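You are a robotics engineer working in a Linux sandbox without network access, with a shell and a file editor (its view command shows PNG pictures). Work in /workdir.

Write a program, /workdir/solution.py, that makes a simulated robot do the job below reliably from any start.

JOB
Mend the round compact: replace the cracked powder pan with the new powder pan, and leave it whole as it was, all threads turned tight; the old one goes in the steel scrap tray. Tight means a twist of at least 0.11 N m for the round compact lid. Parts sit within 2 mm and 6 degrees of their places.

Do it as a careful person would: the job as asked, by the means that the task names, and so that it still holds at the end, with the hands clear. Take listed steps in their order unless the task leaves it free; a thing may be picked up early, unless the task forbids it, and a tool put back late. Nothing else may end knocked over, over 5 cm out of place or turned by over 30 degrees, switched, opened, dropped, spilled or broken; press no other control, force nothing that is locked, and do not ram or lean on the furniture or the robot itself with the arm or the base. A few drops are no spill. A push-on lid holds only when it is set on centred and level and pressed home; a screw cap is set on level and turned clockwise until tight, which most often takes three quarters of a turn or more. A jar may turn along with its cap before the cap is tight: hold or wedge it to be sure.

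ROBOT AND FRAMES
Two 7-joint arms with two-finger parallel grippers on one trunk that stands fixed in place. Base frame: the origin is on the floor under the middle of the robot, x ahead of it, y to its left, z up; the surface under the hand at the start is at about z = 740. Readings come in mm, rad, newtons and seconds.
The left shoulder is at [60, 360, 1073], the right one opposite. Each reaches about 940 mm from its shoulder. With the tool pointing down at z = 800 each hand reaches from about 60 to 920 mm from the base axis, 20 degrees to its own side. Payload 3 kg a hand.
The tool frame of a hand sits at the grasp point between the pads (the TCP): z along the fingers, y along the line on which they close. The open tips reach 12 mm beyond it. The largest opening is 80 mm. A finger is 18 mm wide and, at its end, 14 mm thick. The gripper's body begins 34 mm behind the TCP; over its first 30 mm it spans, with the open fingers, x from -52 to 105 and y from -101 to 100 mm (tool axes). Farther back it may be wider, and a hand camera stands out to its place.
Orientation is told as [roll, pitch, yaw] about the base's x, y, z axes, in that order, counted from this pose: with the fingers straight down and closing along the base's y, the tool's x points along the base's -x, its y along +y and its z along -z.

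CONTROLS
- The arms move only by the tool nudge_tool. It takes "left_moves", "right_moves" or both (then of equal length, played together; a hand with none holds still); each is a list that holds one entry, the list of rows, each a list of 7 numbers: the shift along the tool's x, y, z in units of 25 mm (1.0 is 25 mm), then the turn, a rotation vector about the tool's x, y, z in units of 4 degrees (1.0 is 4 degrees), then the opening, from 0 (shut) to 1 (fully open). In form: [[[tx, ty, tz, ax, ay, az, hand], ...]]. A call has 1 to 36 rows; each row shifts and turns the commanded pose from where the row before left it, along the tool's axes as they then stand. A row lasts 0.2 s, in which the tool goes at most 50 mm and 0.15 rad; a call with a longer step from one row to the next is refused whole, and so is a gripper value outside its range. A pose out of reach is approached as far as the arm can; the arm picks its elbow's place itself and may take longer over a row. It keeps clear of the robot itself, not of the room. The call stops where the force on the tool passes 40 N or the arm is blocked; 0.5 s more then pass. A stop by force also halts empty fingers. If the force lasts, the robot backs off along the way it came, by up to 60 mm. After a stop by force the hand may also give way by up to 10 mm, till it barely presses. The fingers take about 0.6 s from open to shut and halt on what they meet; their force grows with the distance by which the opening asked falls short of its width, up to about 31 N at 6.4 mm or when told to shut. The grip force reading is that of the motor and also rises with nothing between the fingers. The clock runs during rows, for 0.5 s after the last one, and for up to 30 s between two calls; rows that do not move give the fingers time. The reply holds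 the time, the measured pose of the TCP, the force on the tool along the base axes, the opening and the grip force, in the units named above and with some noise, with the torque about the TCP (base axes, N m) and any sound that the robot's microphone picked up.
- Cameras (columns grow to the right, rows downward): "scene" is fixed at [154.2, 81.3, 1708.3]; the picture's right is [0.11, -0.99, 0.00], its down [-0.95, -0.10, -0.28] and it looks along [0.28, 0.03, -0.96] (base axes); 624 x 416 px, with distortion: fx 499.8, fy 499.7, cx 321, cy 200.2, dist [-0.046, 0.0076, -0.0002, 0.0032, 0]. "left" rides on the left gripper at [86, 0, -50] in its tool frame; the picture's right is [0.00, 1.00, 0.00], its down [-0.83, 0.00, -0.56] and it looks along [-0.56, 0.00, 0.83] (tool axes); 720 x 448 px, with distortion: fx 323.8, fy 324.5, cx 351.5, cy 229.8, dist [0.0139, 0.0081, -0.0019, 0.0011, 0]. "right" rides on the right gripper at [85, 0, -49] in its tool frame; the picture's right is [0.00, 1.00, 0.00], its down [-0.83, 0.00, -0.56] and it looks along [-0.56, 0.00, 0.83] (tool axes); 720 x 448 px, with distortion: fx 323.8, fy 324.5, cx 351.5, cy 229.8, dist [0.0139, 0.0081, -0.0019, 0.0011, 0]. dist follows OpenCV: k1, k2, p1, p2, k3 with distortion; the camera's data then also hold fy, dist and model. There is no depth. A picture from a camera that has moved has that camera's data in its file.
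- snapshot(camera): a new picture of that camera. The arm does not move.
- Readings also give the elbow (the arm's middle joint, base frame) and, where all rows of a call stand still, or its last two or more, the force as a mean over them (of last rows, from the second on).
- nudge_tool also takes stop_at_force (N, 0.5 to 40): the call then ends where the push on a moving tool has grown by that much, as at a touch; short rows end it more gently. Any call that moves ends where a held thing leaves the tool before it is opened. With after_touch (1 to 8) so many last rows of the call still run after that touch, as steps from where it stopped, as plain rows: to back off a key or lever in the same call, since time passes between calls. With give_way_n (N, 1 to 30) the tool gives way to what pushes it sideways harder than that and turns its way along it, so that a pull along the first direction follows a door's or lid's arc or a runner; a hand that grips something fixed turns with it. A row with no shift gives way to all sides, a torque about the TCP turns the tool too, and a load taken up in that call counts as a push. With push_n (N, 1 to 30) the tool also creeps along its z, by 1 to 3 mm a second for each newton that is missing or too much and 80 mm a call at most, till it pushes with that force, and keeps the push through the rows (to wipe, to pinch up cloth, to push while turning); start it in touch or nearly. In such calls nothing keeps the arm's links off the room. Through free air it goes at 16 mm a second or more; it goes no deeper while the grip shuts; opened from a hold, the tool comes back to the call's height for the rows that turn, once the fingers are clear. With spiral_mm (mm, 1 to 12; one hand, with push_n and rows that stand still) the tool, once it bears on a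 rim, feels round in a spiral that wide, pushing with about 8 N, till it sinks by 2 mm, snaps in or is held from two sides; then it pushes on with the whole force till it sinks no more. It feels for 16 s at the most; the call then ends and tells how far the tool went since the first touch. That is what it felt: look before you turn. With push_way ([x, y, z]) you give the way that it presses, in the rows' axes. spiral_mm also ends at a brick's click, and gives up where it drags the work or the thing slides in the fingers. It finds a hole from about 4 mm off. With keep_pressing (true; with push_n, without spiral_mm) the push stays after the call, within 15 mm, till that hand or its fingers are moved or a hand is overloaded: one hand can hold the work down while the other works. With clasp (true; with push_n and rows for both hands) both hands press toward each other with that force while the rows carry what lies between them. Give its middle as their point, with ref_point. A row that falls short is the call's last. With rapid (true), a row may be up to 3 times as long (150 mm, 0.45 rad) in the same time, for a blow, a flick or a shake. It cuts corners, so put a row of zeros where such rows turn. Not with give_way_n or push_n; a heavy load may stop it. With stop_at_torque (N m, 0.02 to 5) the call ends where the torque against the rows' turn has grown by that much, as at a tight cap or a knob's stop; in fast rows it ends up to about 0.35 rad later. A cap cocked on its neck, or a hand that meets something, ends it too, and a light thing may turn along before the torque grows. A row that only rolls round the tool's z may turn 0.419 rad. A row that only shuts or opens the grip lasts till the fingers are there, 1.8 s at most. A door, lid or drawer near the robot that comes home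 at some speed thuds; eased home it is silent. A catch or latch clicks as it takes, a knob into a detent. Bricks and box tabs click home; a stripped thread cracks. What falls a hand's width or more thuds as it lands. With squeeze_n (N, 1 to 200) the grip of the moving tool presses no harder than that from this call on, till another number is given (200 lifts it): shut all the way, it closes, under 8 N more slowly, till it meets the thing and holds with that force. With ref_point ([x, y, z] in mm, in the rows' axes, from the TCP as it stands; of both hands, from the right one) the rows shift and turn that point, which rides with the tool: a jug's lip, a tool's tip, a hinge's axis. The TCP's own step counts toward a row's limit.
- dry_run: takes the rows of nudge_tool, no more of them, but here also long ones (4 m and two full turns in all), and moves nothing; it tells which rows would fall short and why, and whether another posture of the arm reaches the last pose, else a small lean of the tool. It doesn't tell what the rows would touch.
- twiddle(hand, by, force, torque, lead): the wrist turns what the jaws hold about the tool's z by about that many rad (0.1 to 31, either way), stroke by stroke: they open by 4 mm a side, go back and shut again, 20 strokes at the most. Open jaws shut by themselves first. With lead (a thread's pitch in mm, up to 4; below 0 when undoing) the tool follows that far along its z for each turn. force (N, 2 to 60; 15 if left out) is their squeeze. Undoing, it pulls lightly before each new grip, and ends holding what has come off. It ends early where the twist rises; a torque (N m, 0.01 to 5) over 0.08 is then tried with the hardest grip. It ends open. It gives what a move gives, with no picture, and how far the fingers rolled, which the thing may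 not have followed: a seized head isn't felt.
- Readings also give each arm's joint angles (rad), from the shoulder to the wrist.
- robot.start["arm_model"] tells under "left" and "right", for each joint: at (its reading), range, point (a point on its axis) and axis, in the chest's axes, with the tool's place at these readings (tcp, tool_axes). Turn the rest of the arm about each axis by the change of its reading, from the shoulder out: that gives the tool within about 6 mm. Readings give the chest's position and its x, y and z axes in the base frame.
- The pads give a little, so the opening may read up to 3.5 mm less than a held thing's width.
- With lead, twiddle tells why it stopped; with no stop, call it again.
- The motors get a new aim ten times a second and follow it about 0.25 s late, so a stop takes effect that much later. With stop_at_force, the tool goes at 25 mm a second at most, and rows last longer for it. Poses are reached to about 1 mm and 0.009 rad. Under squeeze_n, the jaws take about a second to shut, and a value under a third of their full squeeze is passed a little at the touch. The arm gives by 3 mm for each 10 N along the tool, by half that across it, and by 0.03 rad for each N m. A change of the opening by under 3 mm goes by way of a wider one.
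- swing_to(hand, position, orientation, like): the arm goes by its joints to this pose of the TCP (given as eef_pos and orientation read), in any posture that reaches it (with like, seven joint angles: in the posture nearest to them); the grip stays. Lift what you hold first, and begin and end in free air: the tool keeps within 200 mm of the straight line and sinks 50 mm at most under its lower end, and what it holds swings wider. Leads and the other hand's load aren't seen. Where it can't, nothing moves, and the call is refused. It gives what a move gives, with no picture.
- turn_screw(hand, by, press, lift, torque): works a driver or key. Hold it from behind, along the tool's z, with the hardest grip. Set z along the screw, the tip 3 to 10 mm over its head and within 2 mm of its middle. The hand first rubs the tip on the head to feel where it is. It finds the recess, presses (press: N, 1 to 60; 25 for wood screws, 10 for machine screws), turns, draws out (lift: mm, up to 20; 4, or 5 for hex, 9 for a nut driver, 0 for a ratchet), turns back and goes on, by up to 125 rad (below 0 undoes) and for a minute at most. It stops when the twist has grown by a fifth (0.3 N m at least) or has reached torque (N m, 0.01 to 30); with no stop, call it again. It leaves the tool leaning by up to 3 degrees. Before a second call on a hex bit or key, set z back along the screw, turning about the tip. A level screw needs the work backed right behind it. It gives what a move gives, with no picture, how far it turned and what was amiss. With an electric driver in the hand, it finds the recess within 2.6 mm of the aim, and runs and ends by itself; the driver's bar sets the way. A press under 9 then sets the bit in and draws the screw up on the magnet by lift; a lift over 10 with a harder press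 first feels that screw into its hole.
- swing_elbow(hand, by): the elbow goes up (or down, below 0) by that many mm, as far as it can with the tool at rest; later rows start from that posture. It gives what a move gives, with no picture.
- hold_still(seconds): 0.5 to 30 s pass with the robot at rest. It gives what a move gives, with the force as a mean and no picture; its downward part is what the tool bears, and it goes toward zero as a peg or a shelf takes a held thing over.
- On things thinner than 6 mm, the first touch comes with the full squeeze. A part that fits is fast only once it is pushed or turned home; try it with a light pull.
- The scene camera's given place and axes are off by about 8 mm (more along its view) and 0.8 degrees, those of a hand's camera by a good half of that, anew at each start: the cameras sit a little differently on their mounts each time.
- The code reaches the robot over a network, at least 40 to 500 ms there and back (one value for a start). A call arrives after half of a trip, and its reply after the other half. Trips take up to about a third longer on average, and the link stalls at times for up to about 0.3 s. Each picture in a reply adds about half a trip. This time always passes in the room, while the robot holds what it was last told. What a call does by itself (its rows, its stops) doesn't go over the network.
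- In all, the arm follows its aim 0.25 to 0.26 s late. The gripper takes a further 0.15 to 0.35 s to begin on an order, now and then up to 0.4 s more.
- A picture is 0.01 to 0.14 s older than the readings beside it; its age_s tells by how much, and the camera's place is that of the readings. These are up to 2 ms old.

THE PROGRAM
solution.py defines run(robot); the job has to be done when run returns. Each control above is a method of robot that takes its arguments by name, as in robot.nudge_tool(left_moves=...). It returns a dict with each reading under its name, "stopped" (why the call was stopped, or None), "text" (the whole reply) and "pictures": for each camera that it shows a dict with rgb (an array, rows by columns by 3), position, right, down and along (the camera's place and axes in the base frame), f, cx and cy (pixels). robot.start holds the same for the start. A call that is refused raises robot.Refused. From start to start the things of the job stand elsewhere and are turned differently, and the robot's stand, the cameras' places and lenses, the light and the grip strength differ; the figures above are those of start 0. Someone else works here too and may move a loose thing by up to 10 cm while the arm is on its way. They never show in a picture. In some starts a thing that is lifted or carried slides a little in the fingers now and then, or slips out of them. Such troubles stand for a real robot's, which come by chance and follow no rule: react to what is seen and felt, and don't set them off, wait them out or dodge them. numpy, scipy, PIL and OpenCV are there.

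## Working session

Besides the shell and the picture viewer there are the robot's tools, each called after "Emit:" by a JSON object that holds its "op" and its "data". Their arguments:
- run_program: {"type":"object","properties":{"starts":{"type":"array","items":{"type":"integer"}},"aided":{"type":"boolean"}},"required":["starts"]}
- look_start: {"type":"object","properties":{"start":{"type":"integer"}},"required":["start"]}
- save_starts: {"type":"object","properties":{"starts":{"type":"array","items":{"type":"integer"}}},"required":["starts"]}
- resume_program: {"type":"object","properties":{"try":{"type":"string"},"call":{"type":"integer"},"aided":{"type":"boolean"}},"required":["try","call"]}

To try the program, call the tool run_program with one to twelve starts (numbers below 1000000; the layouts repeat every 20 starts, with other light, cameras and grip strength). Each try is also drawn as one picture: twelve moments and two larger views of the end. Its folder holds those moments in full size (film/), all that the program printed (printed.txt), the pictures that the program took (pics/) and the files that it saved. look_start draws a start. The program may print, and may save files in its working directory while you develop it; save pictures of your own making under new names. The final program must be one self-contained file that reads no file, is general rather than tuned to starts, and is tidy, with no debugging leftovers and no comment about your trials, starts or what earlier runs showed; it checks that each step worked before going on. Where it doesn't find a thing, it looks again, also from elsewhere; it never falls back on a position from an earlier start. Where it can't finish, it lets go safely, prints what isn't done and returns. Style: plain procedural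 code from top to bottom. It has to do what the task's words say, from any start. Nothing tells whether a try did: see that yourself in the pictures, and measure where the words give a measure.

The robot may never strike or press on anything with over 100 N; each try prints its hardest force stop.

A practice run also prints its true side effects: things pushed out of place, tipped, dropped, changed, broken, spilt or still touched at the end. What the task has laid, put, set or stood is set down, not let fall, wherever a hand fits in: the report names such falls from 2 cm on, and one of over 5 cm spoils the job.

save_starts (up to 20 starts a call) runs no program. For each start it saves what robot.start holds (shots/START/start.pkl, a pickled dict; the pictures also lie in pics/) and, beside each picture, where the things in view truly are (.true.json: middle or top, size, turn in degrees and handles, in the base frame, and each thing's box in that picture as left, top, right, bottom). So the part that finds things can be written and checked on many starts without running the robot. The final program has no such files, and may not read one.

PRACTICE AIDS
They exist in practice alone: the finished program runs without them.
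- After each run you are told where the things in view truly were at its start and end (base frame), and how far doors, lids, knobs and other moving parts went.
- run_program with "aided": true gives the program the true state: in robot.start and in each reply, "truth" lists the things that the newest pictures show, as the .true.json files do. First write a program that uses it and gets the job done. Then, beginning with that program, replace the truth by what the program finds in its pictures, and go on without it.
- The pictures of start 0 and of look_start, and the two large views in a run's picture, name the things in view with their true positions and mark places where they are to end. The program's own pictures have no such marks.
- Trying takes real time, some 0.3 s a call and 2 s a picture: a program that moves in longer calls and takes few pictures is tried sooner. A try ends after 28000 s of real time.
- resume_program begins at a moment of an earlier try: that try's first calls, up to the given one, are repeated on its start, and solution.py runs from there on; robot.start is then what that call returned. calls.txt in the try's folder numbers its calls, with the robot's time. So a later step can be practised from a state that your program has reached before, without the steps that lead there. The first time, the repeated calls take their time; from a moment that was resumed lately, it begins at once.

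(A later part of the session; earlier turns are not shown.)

```bash
cd /workdir; ls; ls dev runs; cat dev/motion.py; cat dev/aided.py
```

```text
dev
pics
runs
shots
solution.py
start0
dev:
aided.py
e1.py
e2.py
lib0.py
mont.py
motion.py
out.sh

runs:
002_start0
003_start0
004_start0
005_start0
006_start0
007_start0
008_start0
009_start0
010_start0
011_start0
012_start0
013_start0
014_start0
015_start1
016_start1
017_start1
018_start1
019_start10
019_start12
019_start2
019_start3
019_start4
019_start8
from types import SimpleNamespace

import cv2
import numpy as np
from scipy.optimize import least_squares
from scipy.spatial.transform import Rotation

DOWN = np.diag([-1.0, 1.0, -1.0])
UP = np.array([0.0, 0.0, 1.0])
TIP = 12.0
GIVE = 0.3


def attitude(yaw, lean=0.0):
    return Rotation.from_euler("yz", [lean, yaw], degrees=True).as_matrix() @ DOWN


def wrap(angle, period=360.0):
    return (angle + period / 2) % period - period / 2


def read(arm, reply):
    side = arm.side
    arm.pos = np.array(reply[side + "_eef_pos"], float)
    arm.rot = Rotation.from_euler("xyz", reply[side + "_orientation"]).as_matrix() @ DOWN
    arm.load = reply[side + "_wrist_force"][2]
    arm.twist = reply[side + "_ft_torque"][2]
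    arm.width = reply[side + "_gripper_width"]
    arm.squeeze = reply[side + "_finger_force"]
    arm.wrist = reply[side + "_joint angles"][6]
    arm.stopped = reply["stopped"]
    arm.heard += " ".join(line for line in reply["text"].splitlines() if line.startswith("heard"))


def new_arm(robot, side):
    arm = SimpleNamespace(robot=robot, side=side, heard="", lean=0.0, opening=80.0)
    read(arm, robot.start)
    arm.aim = arm.pos.copy()
    arm.yaw = np.degrees(robot.start[side + "_orientation"][2])
    return arm


def move(arm, to=None, yaw=None, lean=0.0, step=30.0, turn=8.0, rows=1, **options):
    to = arm.aim.copy() if to is None else np.array(to, float)
    yaw = arm.yaw if yaw is None else yaw
    start, yaw0, lean0 = arm.aim.copy(), arm.yaw, arm.lean
    count = int(np.ceil(max(rows, np.linalg.norm(to - start) / step, np.hypot(yaw - yaw0, lean - lean0) / turn)))
    frames = [attitude(yaw0 + (yaw - yaw0) * k, lean0 + (lean - lean0) * k) for k in np.linspace(0, 1, count + 1)]
    table = [[*(a.T @ (to - start) / count / 25).tolist(),
              *(Rotation.from_matrix(a.T @ b).as_rotvec(degrees=True) / 4).tolist(), arm.opening / 80]
             for a, b in zip(frames, frames[1:])]
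    for first in range(0, count, 36):
        rep = arm.robot.nudge_tool(**{arm.side + "_moves": [table[first:first + 36]]}, **options)
        read(arm, rep); LOG(arm, rep, options)
        if arm.stopped:
            break
    arm.aim, arm.yaw, arm.lean = to, yaw, lean
    if arm.stopped:
        way = to - start
        arm.aim = start + way * np.clip((arm.pos - start) @ way / max(way @ way, 1e-9), 0, 1)
        arm.yaw = getyaw(arm, rep, yaw0, yaw)
    if "push_n" in options:
        arm.aim[2] = arm.pos[2] - GIVE * max(arm.load, 0.0)
    elif abs(arm.load) < 3:
        arm.aim = np.where(abs(arm.pos - arm.aim) > 2.0, arm.pos, arm.aim)
    return not arm.stopped


def getyaw(arm, rep, yaw0, yaw):
    middle = (yaw0 + yaw) / 2
    return middle + wrap(np.degrees(rep[arm.side + "_orientation"][2]) - middle) if yaw != yaw0 else yaw


def grip(arm, opening, squeeze=200):
    arm.opening = opening
    move(arm, squeeze_n=squeeze)


def align(arm, xy):
    for _ in range(4):
        miss = np.append(xy - arm.pos[:2], 0.0)
        if np.linalg.norm(miss) < 0.45:
            break
        move(arm, arm.aim + 0.8 * miss)


def wrist_span(arm):
    model = arm.robot.start["arm_model"][arm.side]
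    sense = np.sign(model["axis"][6][2])
    ends = sorted(arm.yaw + np.degrees(sense * (end - arm.wrist)) for end in model["range"][6])
    return ends[0] + 14, ends[1] - 14


def LOG(arm, rep, options):
    extra = [l[:150] for l in rep['text'].split('\n') if not l.startswith(('left_', 'right_', 'chest', 'time_s', 'right joints', 'left joints'))]
    print('  ', arm.side[0], rep['time_s'], arm.pos, round(np.degrees(rep[arm.side + "_orientation"][2])), 'F', rep[arm.side + "_wrist_force"], 'Tz', arm.twist, 'w', arm.width, arm.squeeze, options or '', *extra)
import pickle
T = {}
REC = []
def look(arm, tag):
    r = arm.robot.snapshot(camera=arm.side)
    t = r['truth']
    now = {x['name']: x for x in t if 'centre' in x}
    for k, x in now.items():
        if k in T and np.linalg.norm(np.array(x['centre']) - T[k]['centre']) > 6 and k != HELD[0]:
            print('MOVED', tag, '|', k, T[k]['centre'], x['centre'], x['tilt'])
    T.update(now)
    REC.append(dict(tag=tag, side=arm.side, pos=arm.pos, rot=arm.rot, width=arm.width, pic=r['pictures'][arm.side], truth=dict(T), held=HELD[0]))
    if HELD[0] and HELD[0] in now: print('HELD', tag, HELD[0], np.round(arm.rot.T @ (np.array(now[HELD[0]]['centre']) - arm.pos), 1), now[HELD[0]]['tilt'])
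HELD = [None]
LID, BASE, PUFF, BEZ, OLD, NEW, TRAY = 'round compact lid', 'round compact base', 'powder puff', 'gold bezel', 'cracked powder pan', 'new powder pan', 'steel scrap tray'
GZ = {LID: 24, PUFF: 16, BEZ: 14.5, OLD: 18, NEW: 18}
def C(n): return np.array(T[n]['centre'], float)
def foot(n): return C(n)[2] - T[n]['size'][2] / 2
def hover(arm, n, yaw):
    for _ in range(3):
        c = C(n); z = foot(n) + GZ[n]
        move(arm, [*arm.aim[:2], max(arm.aim[2], z + 35, 812)])
        move(arm, [*c[:2], max(z + 35, 812)], yaw)
        look(arm, 'hover ' + n)
        if np.linalg.norm(C(n) - c) < 4: break
    return np.array([*C(n)[:2], foot(n) + GZ[n]])
def take(arm, n, yaw=0, squeeze=200):
    p = hover(arm, n, yaw)
    arm.opening = min(80, T[n]['size'][0] + 16)
    move(arm, p, step=5, stop_at_force=4); align(arm, p[:2])
    grip(arm, 0, squeeze); HELD[0] = n
    look(arm, 'gripped ' + n)
def carry(arm, n, xy, z, onto=None, push=0):
    h = 797 + GZ[n]
    move(arm, [*arm.aim[:2], h], step=8); look(arm, 'lifted ' + n)
    move(arm, [*(xy - 45 * arm.rot[:2, 0]), h], step=20); look(arm, 'beyond ' + n)
    if onto: xy = C(onto)[:2]
    if arm.width < 30: raise RuntimeError('lost')
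    move(arm, [*xy, h], step=20)
    move(arm, [*xy, z + GZ[n] + (9 if n != LID else 12)], step=5, stop_at_force=3); align(arm, xy); look(arm, 'over ' + n)
    move(arm, arm.aim - 14 * UP, step=1.25, stop_at_force=2.5)
    if push: move(arm, rows=5, push_n=push); move(arm, [*arm.aim[:2], arm.pos[2]])
def release(arm, n):
    grip(arm, min(80, T[n]['size'][0] + 16)); look(arm, 'released ' + n); HELD[0] = None
    move(arm, arm.aim + 35 * UP); arm.opening = 80; look(arm, 'after ' + n)
def spot(taken):
    b = C('repairs work board'); best = None
    for x in np.arange(b[0] - 110, b[0] + 100, 5):
        for y in np.arange(b[1] - 175, b[1] + 175, 5):
            p = np.array([x, y])
            if all(np.linalg.norm(p - q[:2]) > r for q, r in taken):
                d = np.linalg.norm(p - C(BASE)[:2])
                if best is None or d < best[0]: best = d, p
    return best[1]
def job(robot):
    arms = {s: new_arm(robot, s) for s in ('left', 'right')}
    for s, y in (('left', 190), ('right', -190)):
        move(arms[s], [480, y, 1070], 0, 24); look(arms[s], 'survey')
    pts = [C(n)[:2] for n in (LID, NEW, TRAY)]
    far = {s: max(np.linalg.norm(p - [60, y]) for p in pts) for s, y in (('left', 360), ('right', -360))}
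    side = min(far, key=far.get); arm = arms[side]; sg = 1 if side == 'right' else -1
    move(arms['left' if side == 'right' else 'right'], [380, 480 * sg, 1070], 0, 0)
    c = C(LID)
    move(arm, [*c[:2], 900], 0); look(arm, 'first')
    c = C(LID)
    for yaw, lean, dx, dy, z in ((0, 20, 0, 0, 845), (60, 0, 25, -30, 835), (120, 15, 0, 30, 850), (120, -10, 0, 0, 830), (0, 0, 0, 0, 830)):
        R = attitude(yaw * sg)
        move(arm, [*(c[:2] - dx * R[:2, 0] + dy * R[:2, 1]), z], yaw * sg, lean); look(arm, 'calib')
    lo, hi = wrist_span(arm); print('span', lo, hi)
    take(arm, LID, lo)
    for k in range(2):
        if k == 0:
            move(arm, rows=4, push_n=19); move(arm, yaw=lo + 48, push_n=19)
        move(arm, yaw=lo + 292, turn=14, push_n=7)
        move(arm, [*arm.aim[:2], arm.pos[2]])
        if k == 0:
            grip(arm, 80); move(arm, yaw=lo, turn=22); grip(arm, 0)
    look(arm, 'unscrewed')
    move(arm, arm.aim + 30 * UP, step=5); move(arm, yaw=0, turn=20); look(arm, 'opened')
    taken = [(C(BASE), 100), (C(NEW), 85), (C(TRAY), 130)]
    for n in (LID, PUFF, BEZ):
        if n == PUFF: take(arm, n)
        if n == BEZ:
            take(arm, n, squeeze=3); move(arm, rows=10, push_n=14); move(arm, rows=2, squeeze_n=200); move(arm, arm.aim + 7 * UP, step=2.5)
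        p = spot(taken); taken.append((p, 95 if n == LID else 85))
        carry(arm, n, p, 752); release(arm, n)
    take(arm, OLD); carry(arm, OLD, C(TRAY)[:2], 755, TRAY); release(arm, OLD)
    d = C(NEW) - C(BASE); yaw = wrap(np.degrees(np.arctan2(d[1], d[0])), 180) if np.linalg.norm(d) < 95 else 0
    if yaw * sg < -50: yaw += 180 * sg
    take(arm, NEW, yaw); carry(arm, NEW, C(BASE)[:2], 764, BASE, 6); release(arm, NEW)
    take(arm, BEZ); carry(arm, BEZ, C(BASE)[:2], 769, BASE, 14); release(arm, BEZ)
    take(arm, PUFF); carry(arm, PUFF, C(BASE)[:2], 779, BASE, 3); release(arm, PUFF)
    take(arm, LID); move(arm, [*arm.aim[:2], 821], step=8); move(arm, yaw=hi, turn=20)
    carry(arm, LID, C(BASE)[:2], 767, BASE, 6)
    move(arm, yaw=hi - 292, turn=14, push_n=7, stop_at_torque=0.15)
    move(arm, [*arm.aim[:2], arm.pos[2]]); grip(arm, 80); move(arm, [*arm.aim[:2], 790], yaw=hi, turn=22); grip(arm, 0)
    move(arm, yaw=hi - 200, turn=14, push_n=7, stop_at_torque=0.15)
    move(arm, rows=4, push_n=19)
    move(arm, yaw=hi - 292, turn=4, push_n=20, stop_at_torque=0.1)
    move(arm, rows=3, push_n=20)
    for i in range(3):
        move(arm, yaw=arm.yaw - 9, rows=2, push_n=20)
    move(arm, [*arm.aim[:2], arm.pos[2]]); release(arm, LID)
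    move(arm, arm.aim + 100 * UP, 0, turn=8)
def run(robot):
    try: job(robot)
    except RuntimeError as e: print('FAIL', e)
    finally: pickle.dump(REC, open('rec.pkl', 'wb'))
_job = job
def job(robot):
    try: _job(robot)
    finally: print('.\n' * 1000)
```

```bash
cd /workdir; for s in 8 10 12; do echo == $s; grep -E 'MOVED|HELD|heard|stopped|FAIL|Error' runs/019_start$s/printed.txt | cut -c1-190 | head -70; ls runs/019_start$s; done
```

```text
== 8
HELD gripped round compact lid round compact lid [0.8 0.5 7.8] 0
MOVED unscrewed | round compact base [645.0, -150.0, 760.0] [655.0, -147.0, 760.0] 0
HELD unscrewed round compact lid [10.   0.3  4.7] 0
MOVED opened | round compact base [655.0, -147.0, 760.0] [635.0, -149.0, 789.0] 1
HELD opened round compact lid [ 9.8 -0.1  4.9] 1
HELD lifted round compact lid round compact lid [9.9 0.1 4.7] 1
MOVED beyond round compact lid | round compact base [635.0, -150.0, 794.0] [614.0, -232.0, 795.0] 1
HELD beyond round compact lid round compact lid [9.9 0.7 4.9] 1
MOVED over round compact lid | round compact base [614.0, -232.0, 795.0] [569.0, -232.0, 761.0] 0
HELD over round compact lid round compact lid [10.   0.4  4.7] 0
   r 64.5 [ 578.7 -232.4  788.7] 0 F [0.8, -0.5, 1.0] Tz 0.02 w 57.2 21.1 {'stop_at_force': 2.5} stopped in row 3 (right hand): the force on the tool changed by as much as was asked; the com
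HELD released round compact lid round compact lid [10.1  0.5  4.7] 0
KeyError: 'powder puff'
calls.txt
film
film.png
pics
printed.txt
rec.pkl
solution.py
== 10
HELD gripped round compact lid round compact lid [ 0.2 -0.1  9.3] 0
HELD unscrewed round compact lid [ 1.1 -0.2  7. ] 0
HELD opened round compact lid [0.6 0.3 7. ] 0
HELD lifted round compact lid round compact lid [1.4 0.4 7.4] 0
HELD beyond round compact lid round compact lid [ 0.9 -0.1  7.4] 0
HELD over round compact lid round compact lid [1.6 0.3 7.6] 0
   l 72.6 [397.7 -96.3 775.5] 0 F [0.4, 0.5, -0.8] Tz 0.01 w 57.2 31.9 {'stop_at_force': 2.5} stopped in row 12 (left hand): the force on the tool changed by as much as was asked; the comman
HELD released round compact lid round compact lid [0.7 0.3 7.4] 0
HELD gripped powder puff powder puff [ 0.2 -0.2  9.7] 0
HELD lifted powder puff powder puff [-0.6 -0.2  9.6] 0
HELD beyond powder puff powder puff [ 0.   0.2 10.4] 0
HELD over powder puff powder puff [ 0.   0.5 10.1] 0
   l 95.4 [407.2  74.1 767.4] 0 F [-0.3, -0.5, -0.8] Tz 0.01 w 40.3 31.4 {'stop_at_force': 2.5} stopped in row 9 (left hand): the force on the tool changed by as much as was asked; the comma
HELD released powder puff powder puff [ 0.2  0.  10.4] 0
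HELD gripped gold bezel gold bezel [-0.1  0.5  7.5] 0
   l 111.4 [349.5  -8.6 781.2] 0 F [0.7, 1.2, 14.1] Tz -0.01 w 48.5 30.7 {'squeeze_n': 200} heard: pop
HELD lifted gold bezel gold bezel [-0.5  0.   5.9] 0
HELD beyond gold bezel gold bezel [-0.4  0.1  5.8] 0
HELD over gold bezel gold bezel [-0.4 -0.2  5.4] 0
   l 124.0 [321.9  87.8 764.2] 0 F [0.3, 0.2, 1.1] Tz 0.01 w 48.5 30.4 {'stop_at_force': 2.5} stopped in row 12 (left hand): the force on the tool changed by as much as was asked; the comman
HELD released gold bezel gold bezel [-0.2  0.2  6.2] 0
   l 131.9 [349.   -4.9 781.1] 0 F [-0.6, 1.0, 3.5] Tz 0.01 w 55.7 0.0 {'stop_at_force': 4} stopped in row 8 (left hand): the force on the tool changed by as much as was asked; the commanded
HELD gripped cracked powder pan cracked powder pan [0.6 0.4 9.7] 0
MOVED lifted cracked powder pan | round compact base [349.0, -8.0, 761.0] [350.0, -7.0, 794.0] 0
HELD lifted cracked powder pan cracked powder pan [ 0.3  0.5 10.5] 0
MOVED beyond cracked powder pan | round compact base [350.0, -7.0, 794.0] [556.0, 199.0, 795.0] 0
HELD beyond cracked powder pan cracked powder pan [ 1.   0.3 10.7] 0
   l 144.2 [511.4 201.3 785.5] 0 F [0.3, 0.3, 0.9] Tz 0.01 w 38.4 32.1 {'stop_at_force': 3} stopped in row 7 (left hand): the force on the tool changed by as much as was asked; the commanded
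MOVED over cracked powder pan | round compact base [556.0, 199.0, 795.0] [510.0, 201.0, 764.0] 0
HELD over cracked powder pan cracked powder pan [ 0.8  0.4 11.5] 0
   l 147.0 [509.9 200.6 785.5] 0 F [-0.5, 0.0, 0.6] Tz 0.01 w 38.4 31.7 {'stop_at_force': 2.5} stopped in row 3 (left hand): the force on the tool changed by as much as was asked; the comman
HELD released cracked powder pan cracked powder pan [ 0.8  0.4 11.5] 0
HELD gripped new powder pan new powder pan [-0.2  0.  10.7] 0
HELD lifted new powder pan new powder pan [ 0.   0.  11.5] 0
HELD beyond new powder pan new powder pan [-0.4  1.5 10.8] 0
   l 166.1 [510.5 202.1 798.7] 0 F [1.4, 0.5, 0.5] Tz 0.01 w 38.8 31.4 {'stop_at_force': 3} stopped in row 5 (left hand): the force on the tool changed by as much as was asked; the commanded
HELD over new powder pan new powder pan [ 0.2  0.  10.4] 0
   l 169.0 [510.2 201.  798.4] 0 F [-0.7, -0.5, 0.8] Tz 0.03 w 38.8 31.5 {'stop_at_force': 2.5} stopped in row 3 (left hand): the force on the tool changed by as much as was asked; the comma
HELD released new powder pan new powder pan [-0.  -0.4 10. ] 0
HELD gripped gold bezel gold bezel [ 0.4 -0.2  7.7] 0
HELD lifted gold bezel gold bezel [ 0.4 -0.1  7.7] 0
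HELD beyond gold bezel gold bezel [0.2 0.3 7.8] 0
   l 191.7 [511.2 201.7 807. ] 0 F [-0.2, -0.2, -0.3] Tz 0.03 w 48.8 31.6 {'stop_at_force': 3} stopped in row 3 (left hand): the force on the tool changed by as much as was asked; the comman
HELD over gold bezel gold bezel [ 0.2 -0.4  8. ] 0
   l 195.0 [509.9 201.1 799.9] 0 F [0.5, 0.0, 0.4] Tz 0.02 w 48.8 32.0 {'stop_at_force': 2.5} stopped in row 9 (left hand): the force on the tool changed by as much as was asked; the command
HELD released gold bezel gold bezel [ 0.9 -0.6  8. ] 0
HELD gripped powder puff powder puff [-0.2 -0.  11.6] 0
HELD lifted powder puff powder puff [-0.6  0.4 11.5] 1
MOVED beyond powder puff | new powder pan [511.0, 200.0, 787.0] [529.0, 228.0, 776.0] 48
MOVED beyond powder puff | gold bezel [510.0, 200.0, 792.0] [530.0, 230.0, 779.0] 48
HELD beyond powder puff powder puff [-0.7  0.5 11.4] 1
   l 215.4 [511.9 200.8 811.6] 0 F [-0.1, 0.6, 0.4] Tz 0.05 w 40.0 31.9 {'stop_at_force': 3} stopped in row 2 (left hand): the force on the tool changed by as much as was asked; the commande
MOVED over powder puff | round compact base [510.0, 201.0, 764.0] [501.0, 192.0, 764.0] 0
MOVED over powder puff | new powder pan [529.0, 228.0, 776.0] [518.0, 229.0, 772.0] 32
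MOVED over powder puff | gold bezel [530.0, 230.0, 779.0] [519.0, 231.0, 776.0] 32
MOVED over powder puff | cracked powder pan [511.0, 200.0, 774.0] [501.0, 191.0, 774.0] 0
HELD over powder puff powder puff [-1.1 -0.3 11.6] 1
   l 218.2 [510.  201.1 811.3] 0 F [-0.4, 0.3, 0.8] Tz -0.01 w 40.0 31.6 {'stop_at_force': 2.5} stopped in row 2 (left hand): the force on the tool changed by as much as was asked; the comma
HELD released powder puff powder puff [-0.8 -1.7 16.2] 23
HELD gripped round compact lid round compact lid [-0.5  0.1  9.2] 0
HELD lifted round compact lid round compact lid [ 0.  -0.   8.7] 0
MOVED beyond round compact lid | round compact base [502.0, 190.0, 764.0] [520.0, 237.0, 768.0] 7
MOVED beyond round compact lid | new powder pan [518.0, 229.0, 771.0] [534.0, 276.0, 770.0] 36
MOVED beyond round compact lid | powder puff [511.0, 199.0, 794.0] [535.0, 262.0, 801.0] 51
MOVED beyond round compact lid | gold bezel [520.0, 230.0, 775.0] [535.0, 280.0, 775.0] 41
MOVED beyond round compact lid | cracked powder pan [501.0, 190.0, 774.0] [520.0, 237.0, 778.0] 8
MOVED beyond round compact lid | steel scrap tray [510.0, 201.0, 759.0] [527.0, 248.0, 761.0] 7
HELD beyond round compact lid round compact lid [-0.3  0.4  8.9] 0
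   l 241.3 [518.8 235.4 818.5] 49 F [-0.7, -0.8, 0.5] Tz -0.04 w 57.4 32.0 {'stop_at_force': 3} stopped in row 2 (left hand): the force on the tool changed by as much as was asked; the comma
MOVED over round compact lid | round compact base [520.0, 237.0, 768.0] [519.0, 249.0, 769.0] 13
calls.txt
film
film.png
pics
printed.txt
rec.pkl
solution.py
== 12
HELD gripped round compact lid round compact lid [-0.5  0.4  8.8] 0
HELD unscrewed round compact lid [ 0.5 -0.4  6.7] 0
HELD opened round compact lid [ 0.  -0.2  6.8] 0
HELD lifted round compact lid round compact lid [ 0.  -0.2  6.6] 0
HELD beyond round compact lid round compact lid [-0.4 -0.2  6.9] 0
HELD over round compact lid round compact lid [ 0.2 -0.1  7.1] 0
   l 79.7 [433.2 -67.2 775.2] 0 F [0.6, 0.0, 0.1] Tz -0.04 w 57.1 37.9 {'stop_at_force': 2.5} stopped in row 12 (left hand): the force on the tool changed by as much as was asked; the comman
HELD released round compact lid round compact lid [0.1 0.2 7.1] 0
HELD gripped powder puff powder puff [-0.3  0.4  9.8] 0
HELD lifted powder puff powder puff [0.2 0.3 9.1] 0
HELD beyond powder puff powder puff [ 0.1 -0.   9.3] 0
HELD over powder puff powder puff [0.2 0.4 9.7] 0
   l 107.2 [368.  109.5 767.1] 0 F [0.4, 1.3, -0.4] Tz 0.01 w 40.6 37.9 {'stop_at_force': 2.5} stopped in row 10 (left hand): the force on the tool changed by as much as was asked; the comma
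HELD released powder puff powder puff [ 0.1  0.1 10.2] 0
HELD gripped gold bezel gold bezel [-0.2  0.5  6. ] 0
   l 124.2 [362.4   3.1 781. ] 0 F [-0.8, 0.9, 11.6] Tz 0.01 w 48.3 36.6 {'squeeze_n': 200} heard: pop
HELD lifted gold bezel gold bezel [ 0.  -0.6  5.6] 0
HELD beyond gold bezel gold bezel [-1.2  0.3  5.4] 0
HELD over gold bezel gold bezel [-0.4 -0.3  5.6] 0
   l 141.3 [508.1  -5.9 764.4] 0 F [0.2, -0.7, 0.2] Tz 0.04 w 48.3 35.9 {'stop_at_force': 2.5} stopped in row 11 (left hand): the force on the tool changed by as much as was asked; the comma
HELD released gold bezel gold bezel [ 0.2 -0.1  6.4] 0
HELD gripped cracked powder pan cracked powder pan [-3.5 -0.3  8.4] 0
MOVED lifted cracked powder pan | round compact base [365.0, 4.0, 761.0] [365.0, 5.0, 796.0] 0
HELD lifted cracked powder pan cracked powder pan [-2.8  0.2  8.8] 0
MOVED beyond cracked powder pan | round compact base [365.0, 5.0, 796.0] [550.0, 125.0, 795.0] 0
HELD beyond cracked powder pan cracked powder pan [-3.1  0.3  9.3] 0
   l 165.6 [502.3 125.2 783. ] 0 F [-0.1, 0.8, 0.1] Tz -0.01 w 50.4 37.4 {'stop_at_force': 3} stopped in row 7 (left hand): the force on the tool changed by as much as was asked; the command
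MOVED over cracked powder pan | round compact base [550.0, 125.0, 795.0] [503.0, 124.0, 765.0] 0
HELD over cracked powder pan cracked powder pan [-3.4  0.   8. ] 0
   l 170.1 [500.9 124.  783. ] 0 F [0.1, 0.9, 0.1] Tz -0.01 w 50.4 37.7 {'stop_at_force': 2.5} stopped in row 3 (left hand): the force on the tool changed by as much as was asked; the comman
HELD released cracked powder pan cracked powder pan [-3.1  0.   9. ] 0
HELD gripped new powder pan new powder pan [ 0.3 -0.4 11.2] 0
HELD lifted new powder pan new powder pan [ 0.7  0.  11.5] 0
HELD beyond new powder pan new powder pan [ 0.2  0.8 11.7] 0
   l 192.9 [503.  123.9 799.2] 0 F [0.1, -0.3, 2.2] Tz 0.02 w 38.6 37.5 {'stop_at_force': 3} stopped in row 5 (left hand): the force on the tool changed by as much as was asked; the commande
HELD over new powder pan new powder pan [ 0.   0.1 12.2] 0
   l 194.5 [502.9 123.9 799.2] 0 F [-0.5, 0.0, 0.5] Tz 0.02 w 38.6 38.0 {'stop_at_force': 2.5} stopped in row 2 (left hand): the force on the tool changed by as much as was asked; the comman
HELD released new powder pan new powder pan [ 0.2 -0.3 10.8] 0
HELD gripped gold bezel gold bezel [ 0.7 -0.4  6.6] 0
HELD lifted gold bezel gold bezel [1.1 0.3 6.2] 0
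HELD beyond gold bezel gold bezel [-0.1  0.5  6.9] 0
   l 219.7 [503.2 124.4 804.5] 0 F [-0.1, 0.4, 0.1] Tz 0.0 w 48.4 38.3 {'stop_at_force': 3} stopped in row 3 (left hand): the force on the tool changed by as much as was asked; the commanded
HELD over gold bezel gold bezel [-0.2  0.4  6.8] 0
   l 224.2 [504.2 124.  798.4] 0 F [0.2, 0.6, 0.6] Tz 0.0 w 48.4 37.9 {'stop_at_force': 2.5} stopped in row 8 (left hand): the force on the tool changed by as much as was asked; the commande
HELD released gold bezel gold bezel [0.6 0.  6.4] 0
MOVED hover powder puff | powder puff [367.0, 109.0, 757.0] [411.0, 23.0, 757.0] 0
HELD gripped powder puff powder puff [-0.4 -0.5 11.7] 0
HELD lifted powder puff powder puff [-0.6  0.1 12.3] 0
MOVED beyond powder puff | new powder pan [505.0, 123.0, 787.0] [522.0, 152.0, 774.0] 48
MOVED beyond powder puff | gold bezel [505.0, 123.0, 792.0] [524.0, 158.0, 783.0] 30
HELD beyond powder puff powder puff [-0.4  0.1 11.4] 0
   l 252.8 [502.9 123.7 811.4] 0 F [-0.4, 0.1, -0.8] Tz 0.01 w 39.8 38.0 {'stop_at_force': 3} stopped in row 2 (left hand): the force on the tool changed by as much as was asked; the command
MOVED over powder puff | round compact base [504.0, 124.0, 764.0] [499.0, 117.0, 764.0] 0
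MOVED over powder puff | new powder pan [522.0, 152.0, 774.0] [512.0, 155.0, 772.0] 32
MOVED over powder puff | gold bezel [524.0, 158.0, 783.0] [513.0, 158.0, 780.0] 20
MOVED over powder puff | cracked powder pan [504.0, 123.0, 774.0] [499.0, 117.0, 774.0] 0
HELD over powder puff powder puff [-0.6  0.1 11.5] 0
   l 257.3 [504.3 123.8 811.2] 0 F [0.1, 0.5, 0.1] Tz 0.0 w 39.8 38.0 {'stop_at_force': 2.5} stopped in row 3 (left hand): the force on the tool changed by as much as was asked; the commande
HELD released powder puff powder puff [-0.3 -0.8 16.8] 22
HELD gripped round compact lid round compact lid [ 0.2 -0.1  8.3] 0
HELD lifted round compact lid round compact lid [0.5 0.  8.8] 0
MOVED beyond round compact lid | round compact base [499.0, 117.0, 764.0] [519.0, 168.0, 764.0] 0
MOVED beyond round compact lid | new powder pan [512.0, 155.0, 772.0] [533.0, 210.0, 775.0] 37
MOVED beyond round compact lid | cracked powder pan [499.0, 116.0, 774.0] [519.0, 168.0, 774.0] 0
MOVED beyond round compact lid | steel scrap tray [502.0, 123.0, 759.0] [522.0, 177.0, 759.0] 0
HELD beyond round compact lid round compact lid [-0.1  0.3  8.4] 0
   l 283.6 [519.1 168.4 818. ] 52 F [0.0, -0.8, -0.6] Tz 0.03 w 57.5 38.0 {'stop_at_force': 3} stopped in row 3 (left hand): the force on the tool changed by as much as was asked; the comman
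MOVED over round compact lid | round compact base [519.0, 168.0, 764.0] [516.0, 181.0, 764.0] 0
MOVED over round compact lid | new powder pan [533.0, 210.0, 775.0] [530.0, 222.0, 771.0] 28
MOVED over round compact lid | cracked powder pan [519.0, 168.0, 774.0] [515.0, 180.0, 774.0] 0
calls.txt
film
film.png
pics
printed.txt
rec.pkl
solution.py
```

```bash
cd /workdir; echo == 8; sed -n 1,50p runs/019_start8/printed.txt | cut -c1-170 | sed -n 8,42p; echo == 10; grep -n -B14 -A5 'HELD gripped cracked' runs/019_start10/printed.txt | cut -c1-170; echo == 12; grep -n -B12 -A5 'HELD gripped cracked' runs/019_start12/printed.txt | cut -c1-170
```

```text
== 8
   r 16.3 [ 646.8 -150.2  831. ] 120 F [0.5, 0.5, 1.1] Tz -0.01 w 79.9 0.0 
   r 20.2 [ 645.6 -149.8  830.8] 0 F [-0.5, 0.7, -0.4] Tz 0.03 w 79.9 0.0 
span -83.97234522059999 216.0276578423521
   r 21.0 [ 645.7 -149.9  830.7] 0 F [-0.8, 0.4, -0.1] Tz -0.01 w 79.9 0.0 
   r 23.8 [ 646.2 -150.1  822.3] -84 F [-0.2, 0.1, 0.7] Tz 0.0 w 79.9 0.1 
   r 25.9 [ 645.9 -151.1  787.8] -84 F [0.2, 0.2, -0.8] Tz -0.02 w 75.2 0.0 {'stop_at_force': 4}
   r 26.6 [ 645.7 -151.   787.6] -84 F [-0.3, 0.3, 0.3] Tz 0.01 w 75.2 0.1 
   r 27.4 [ 644.8 -149.   787.7] -84 F [0.2, 0.2, 1.0] Tz -0.01 w 75.2 0.0 
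   r 28.2 [ 644.9 -149.2  787.7] -84 F [-0.4, 0.1, 0.0] Tz -0.02 w 75.2 0.0 
   r 28.9 [ 644.6 -150.9  787.9] -84 F [0.8, 0.5, -0.1] Tz 0.02 w 75.2 0.1 
   r 30.6 [ 644.6 -150.9  787.8] -84 F [0.2, 0.0, 0.0] Tz 0.01 w 57.7 21.2 {'squeeze_n': 200}
HELD gripped round compact lid round compact lid [0.8 0.5 7.8] 0
   r 32.1 [ 645.4 -150.5  787.8] -84 F [-6.3, -2.6, 18.1] Tz 0.04 w 57.7 20.6 {'push_n': 19}
   r 33.9 [ 646.2 -150.1  787.8] -36 F [-2.5, 0.2, 15.9] Tz 0.03 w 57.7 21.6 {'push_n': 19}
   r 38.0 [ 644.8 -150.1  789.7] -152 F [1.0, 2.1, 7.3] Tz 0.0 w 57.7 20.9 {'push_n': 7}
   r 38.8 [ 644.8 -150.   789.7] -152 F [-0.4, -1.1, 4.8] Tz 0.0 w 57.7 21.2 
   r 40.4 [ 644.7 -150.   789.8] -152 F [0.2, -0.2, -0.2] Tz 0.01 w 79.7 0.0 {'squeeze_n': 200}
   r 43.8 [ 644.7 -150.2  787.2] -84 F [-0.2, 0.4, -0.4] Tz -0.01 w 79.7 0.1 
   r 45.4 [ 644.8 -150.6  787.1] -84 F [-0.5, -0.8, 0.2] Tz 0.0 w 57.2 21.0 {'squeeze_n': 200}
   r 50.2 [ 646.4 -151.6  788.6] -152 F [0.9, -1.8, 4.6] Tz -0.02 w 57.2 21.2 {'push_n': 7}
   r 51.0 [ 646.  -151.5  788.6] -152 F [1.8, -1.4, 5.1] Tz -0.01 w 57.2 21.2 
MOVED unscrewed | round compact base [645.0, -150.0, 760.0] [655.0, -147.0, 760.0] 0
HELD unscrewed round compact lid [10.   0.3  4.7] 0
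   r 52.9 [ 644.7 -150.1  816.1] -152 F [-0.5, -0.3, -2.1] Tz -0.01 w 57.2 21.1 
   r 55.8 [ 644.8 -149.8  816.9] 0 F [-0.5, -0.6, -1.1] Tz 0.01 w 57.2 20.7 
MOVED opened | round compact base [655.0, -147.0, 760.0] [635.0, -149.0, 789.0] 1
HELD opened round compact lid [ 9.8 -0.1  4.9] 1
   r 56.8 [ 644.9 -150.1  821.7] 0 F [0.4, 0.6, -0.7] Tz -0.02 w 57.2 20.9 
HELD lifted round compact lid round compact lid [9.9 0.1 4.7] 1
   r 58.5 [ 623.9 -232.7  822.9] 0 F [0.4, 0.8, -1.8] Tz 0.0 w 57.2 21.1 
MOVED beyond round compact lid | round compact base [635.0, -150.0, 794.0] [614.0, -232.0, 795.0] 1
HELD beyond round compact lid round compact lid [9.9 0.7 4.9] 1
   r 59.7 [ 578.4 -233.1  822.1] 0 F [0.5, -0.5, -1.3] Tz 0.01 w 57.2 20.8 
   r 61.7 [ 580.5 -233.5  788.9] 0 F [1.1, 0.6, -0.4] Tz -0.01 w 57.2 20.6 {'stop_at_force': 3}
   r 62.5 [ 579.2 -232.5  788.7] 0 F [1.2, -1.1, 2.3] Tz 0.05 w 57.2 20.9 
== 10
84-   l 119.2 [321.8  88.  776.4] 0 F [-0.7, 0.1, -0.5] Tz 0.0 w 48.5 30.6 {'stop_at_force': 3}
85-   l 120.0 [322.6  89.2 776.4] 0 F [-0.8, -0.4, 0.2] Tz -0.01 w 48.5 30.6 
86-   l 120.8 [321.6  89.2 776.4] 0 F [-0.7, 0.0, 0.2] Tz 0.01 w 48.5 30.8 
87-HELD over gold bezel gold bezel [-0.4 -0.2  5.4] 0
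88-   l 124.0 [321.9  87.8 764.2] 0 F [0.3, 0.2, 1.1] Tz 0.01 w 48.5 30.4 {'stop_at_force': 2.5} stopped in row 12 (left hand): the force on the tool changed by as much a
89-   l 125.2 [321.8  87.8 764.2] 0 F [-0.1, -0.5, -0.4] Tz 0.01 w 65.3 0.1 {'squeeze_n': 200}
90-HELD released gold bezel gold bezel [-0.2  0.2  6.2] 0
91-   l 126.3 [321.8  87.7 799.2] 0 F [-0.3, -0.2, -0.5] Tz 0.01 w 65.3 0.0 
92-   l 127.7 [321.9  88.  816.4] 0 F [-0.5, -0.1, 0.6] Tz -0.01 w 79.5 0.1 
93-   l 129.1 [349.1 -10.3 815.5] 0 F [-0.5, -0.3, 0.1] Tz 0.04 w 79.5 0.2 
94-   l 131.9 [349.   -4.9 781.1] 0 F [-0.6, 1.0, 3.5] Tz 0.01 w 55.7 0.0 {'stop_at_force': 4} stopped in row 8 (left hand): the force on the tool changed by as much as w
95-   l 132.7 [348.3  -6.1 780.8] 0 F [-0.4, 0.3, 0.6] Tz 0.0 w 55.6 0.1 
96-   l 133.5 [349.4  -7.  780.7] 0 F [0.8, -0.3, 0.2] Tz -0.01 w 55.6 0.0 
97-   l 135.2 [349.6  -7.4 780.7] 0 F [-0.5, 0.1, 0.1] Tz -0.03 w 50.5 31.7 {'squeeze_n': 200}
98:HELD gripped cracked powder pan cracked powder pan [0.6 0.4 9.7] 0
99-   l 136.9 [350.3  -6.5 814.5] 0 F [0.1, 1.0, -0.6] Tz -0.01 w 50.5 31.9 
100-MOVED lifted cracked powder pan | round compact base [349.0, -8.0, 761.0] [350.0, -7.0, 794.0] 0
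101-HELD lifted cracked powder pan cracked powder pan [ 0.3  0.5 10.5] 0
102-   l 140.6 [556.  198.7 815.7] 0 F [0.1, 0.2, -0.5] Tz -0.01 w 50.5 32.0 
103-MOVED beyond cracked powder pan | round compact base [350.0, -7.0, 794.0] [556.0, 199.0, 795.0] 0
== 12
88-   l 141.3 [508.1  -5.9 764.4] 0 F [0.2, -0.7, 0.2] Tz 0.04 w 48.3 35.9 {'stop_at_force': 2.5} stopped in row 11 (left hand): the force on the tool changed by as much 
89-   l 142.4 [508.2  -5.9 764.4] 0 F [-0.2, 0.4, -0.3] Tz 0.0 w 66.2 0.1 {'squeeze_n': 200}
90-HELD released gold bezel gold bezel [ 0.2 -0.1  6.4] 0
91-   l 144.0 [506.8  -6.4 799.2] 0 F [0.4, 0.0, -0.1] Tz 0.01 w 66.2 0.0 
92-   l 145.8 [507.2  -6.5 815.9] 0 F [0.2, -0.5, -1.1] Tz -0.01 w 79.7 0.0 
93-   l 147.7 [360.9   6.7 818.8] 0 F [0.1, 0.3, -0.2] Tz 0.01 w 79.7 0.1 
94-   l 150.4 [363.5   2.4 779.3] 0 F [0.3, -0.4, 0.2] Tz 0.01 w 56.0 0.1 {'stop_at_force': 4}
95-   l 151.3 [361.5   3.9 779.2] 0 F [0.2, 0.1, -0.6] Tz 0.0 w 56.0 0.0 
96-   l 152.2 [361.5   3.9 779.1] 0 F [0.1, 0.3, 0.2] Tz 0.0 w 56.0 0.2 
97-   l 153.2 [363.    3.4 779.2] 0 F [0.3, -0.3, 0.6] Tz 0.0 w 56.0 0.0 
98-   l 154.1 [362.5   4.3 779.2] 0 F [0.6, 0.5, -0.7] Tz 0.02 w 56.0 0.1 
99-   l 155.9 [362.5   4.3 779.4] 0 F [0.2, 0.2, 0.8] Tz -0.01 w 50.3 37.9 {'squeeze_n': 200}
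100:HELD gripped cracked powder pan cracked powder pan [-3.5 -0.3  8.4] 0
101-   l 158.0 [362.2   4.8 814.8] 0 F [-0.1, 0.8, -1.2] Tz -0.02 w 50.4 38.1 
102-MOVED lifted cracked powder pan | round compact base [365.0, 4.0, 761.0] [365.0, 5.0, 796.0] 0
103-HELD lifted cracked powder pan cracked powder pan [-2.8  0.2  8.8] 0
104-   l 161.5 [546.9 124.7 814.3] 0 F [0.1, -0.1, 0.1] Tz -0.03 w 50.4 37.5 
105-MOVED beyond cracked powder pan | round compact base [365.0, 5.0, 796.0] [550.0, 125.0, 795.0] 0
```

```bash
cd /workdir; cat > dev/recmont.py <<'E'
import sys,pickle,cv2,numpy as np
run,idx,cols=sys.argv[1],sys.argv[2],int(sys.argv[3])
sc=float(sys.argv[4]) if len(sys.argv)>4 else 0.7
import glob
R=pickle.load(open(glob.glob(f'runs/*{run}/rec.pkl')[-1],'rb'))
if idx=='l':
    print([(i,r['tag']) for i,r in enumerate(R)]); sys.exit()
ims=[]
for i in eval(idx):
    im=cv2.resize(np.ascontiguousarray(R[i]['pic']['rgb'][:,:,::-1]),None,fx=sc,fy=sc,interpolation=cv2.INTER_AREA)
    cv2.putText(im,f"{i} {R[i]['tag']}",(4,14),0,0.45,(0,255,255),1); ims.append(im)
while len(ims)%cols: ims.append(ims[0]*0)
cv2.imwrite('pics/v.png',np.vstack([np.hstack(ims[i:i+cols]) for i in range(0,len(ims),cols)]))
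E
python3 dev/recmont.py 019_start2 l 3; python3 dev/recmont.py 019_start2 '[0,1,2,3,4,5,6,7,8,9,10,11]' 3
```

```text
[(0, 'survey'), (1, 'survey'), (2, 'first'), (3, 'calib'), (4, 'calib'), (5, 'calib'), (6, 'calib'), (7, 'calib'), (8, 'hover round compact lid'), (9, 'gripped round compact lid'), (10, 'unscrewed'), (11, 'opened'), (12, 'lifted round compact lid'), (13, 'beyond round compact lid'), (14, 'over round compact lid'), (15, 'released round compact lid'), (16, 'after round compact lid'), (17, 'hover powder puff'), (18, 'gripped powder puff'), (19, 'lifted powder puff'), (20, 'beyond powder puff'), (21, 'over powder puff'), (22, 'released powder puff'), (23, 'after powder puff'), (24, 'hover gold bezel'), (25, 'gripped gold bezel'), (26, 'lifted gold bezel'), (27, 'beyond gold bezel'), (28, 'over gold bezel'), (29, 'released gold bezel'), (30, 'after gold bezel'), (31, 'hover cracked powder pan'), (32, 'gripped cracked powder pan'), (33, 'lifted cracked powder pan'), (34, 'beyond cracked powder pan'), (35, 'over cracked powder pan'), (36, 'released cracked powder pan'), (37, 'after cracked powder pan'), (38, 'hover new powder pan'), (39, 'gripped new powder pan'), (40, 'lifted new powder pan'), (41, 'beyond new powder pan'), (42, 'over new powder pan'), (43, 'released new powder pan'), (44, 'after new powder pan'), (45, 'hover gold bezel'), (46, 'gripped gold bezel'), (47, 'lifted gold bezel'), (48, 'beyond gold bezel'), (49, 'over gold bezel'), (50, 'released gold bezel'), (51, 'after gold bezel'), (52, 'hover powder puff'), (53, 'gripped powder puff'), (54, 'lifted powder puff'), (55, 'beyond powder puff'), (56, 'over powder puff'), (57, 'released powder puff'), (58, 'after powder puff'), (59, 'hover round compact lid'), (60, 'gripped round compact lid'), (61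, 'lifted round compact lid'), (62, 'beyond round compact lid'), (63, 'over round compact lid'), (64, 'released round compact lid'), (65, 'after round compact lid')]
```

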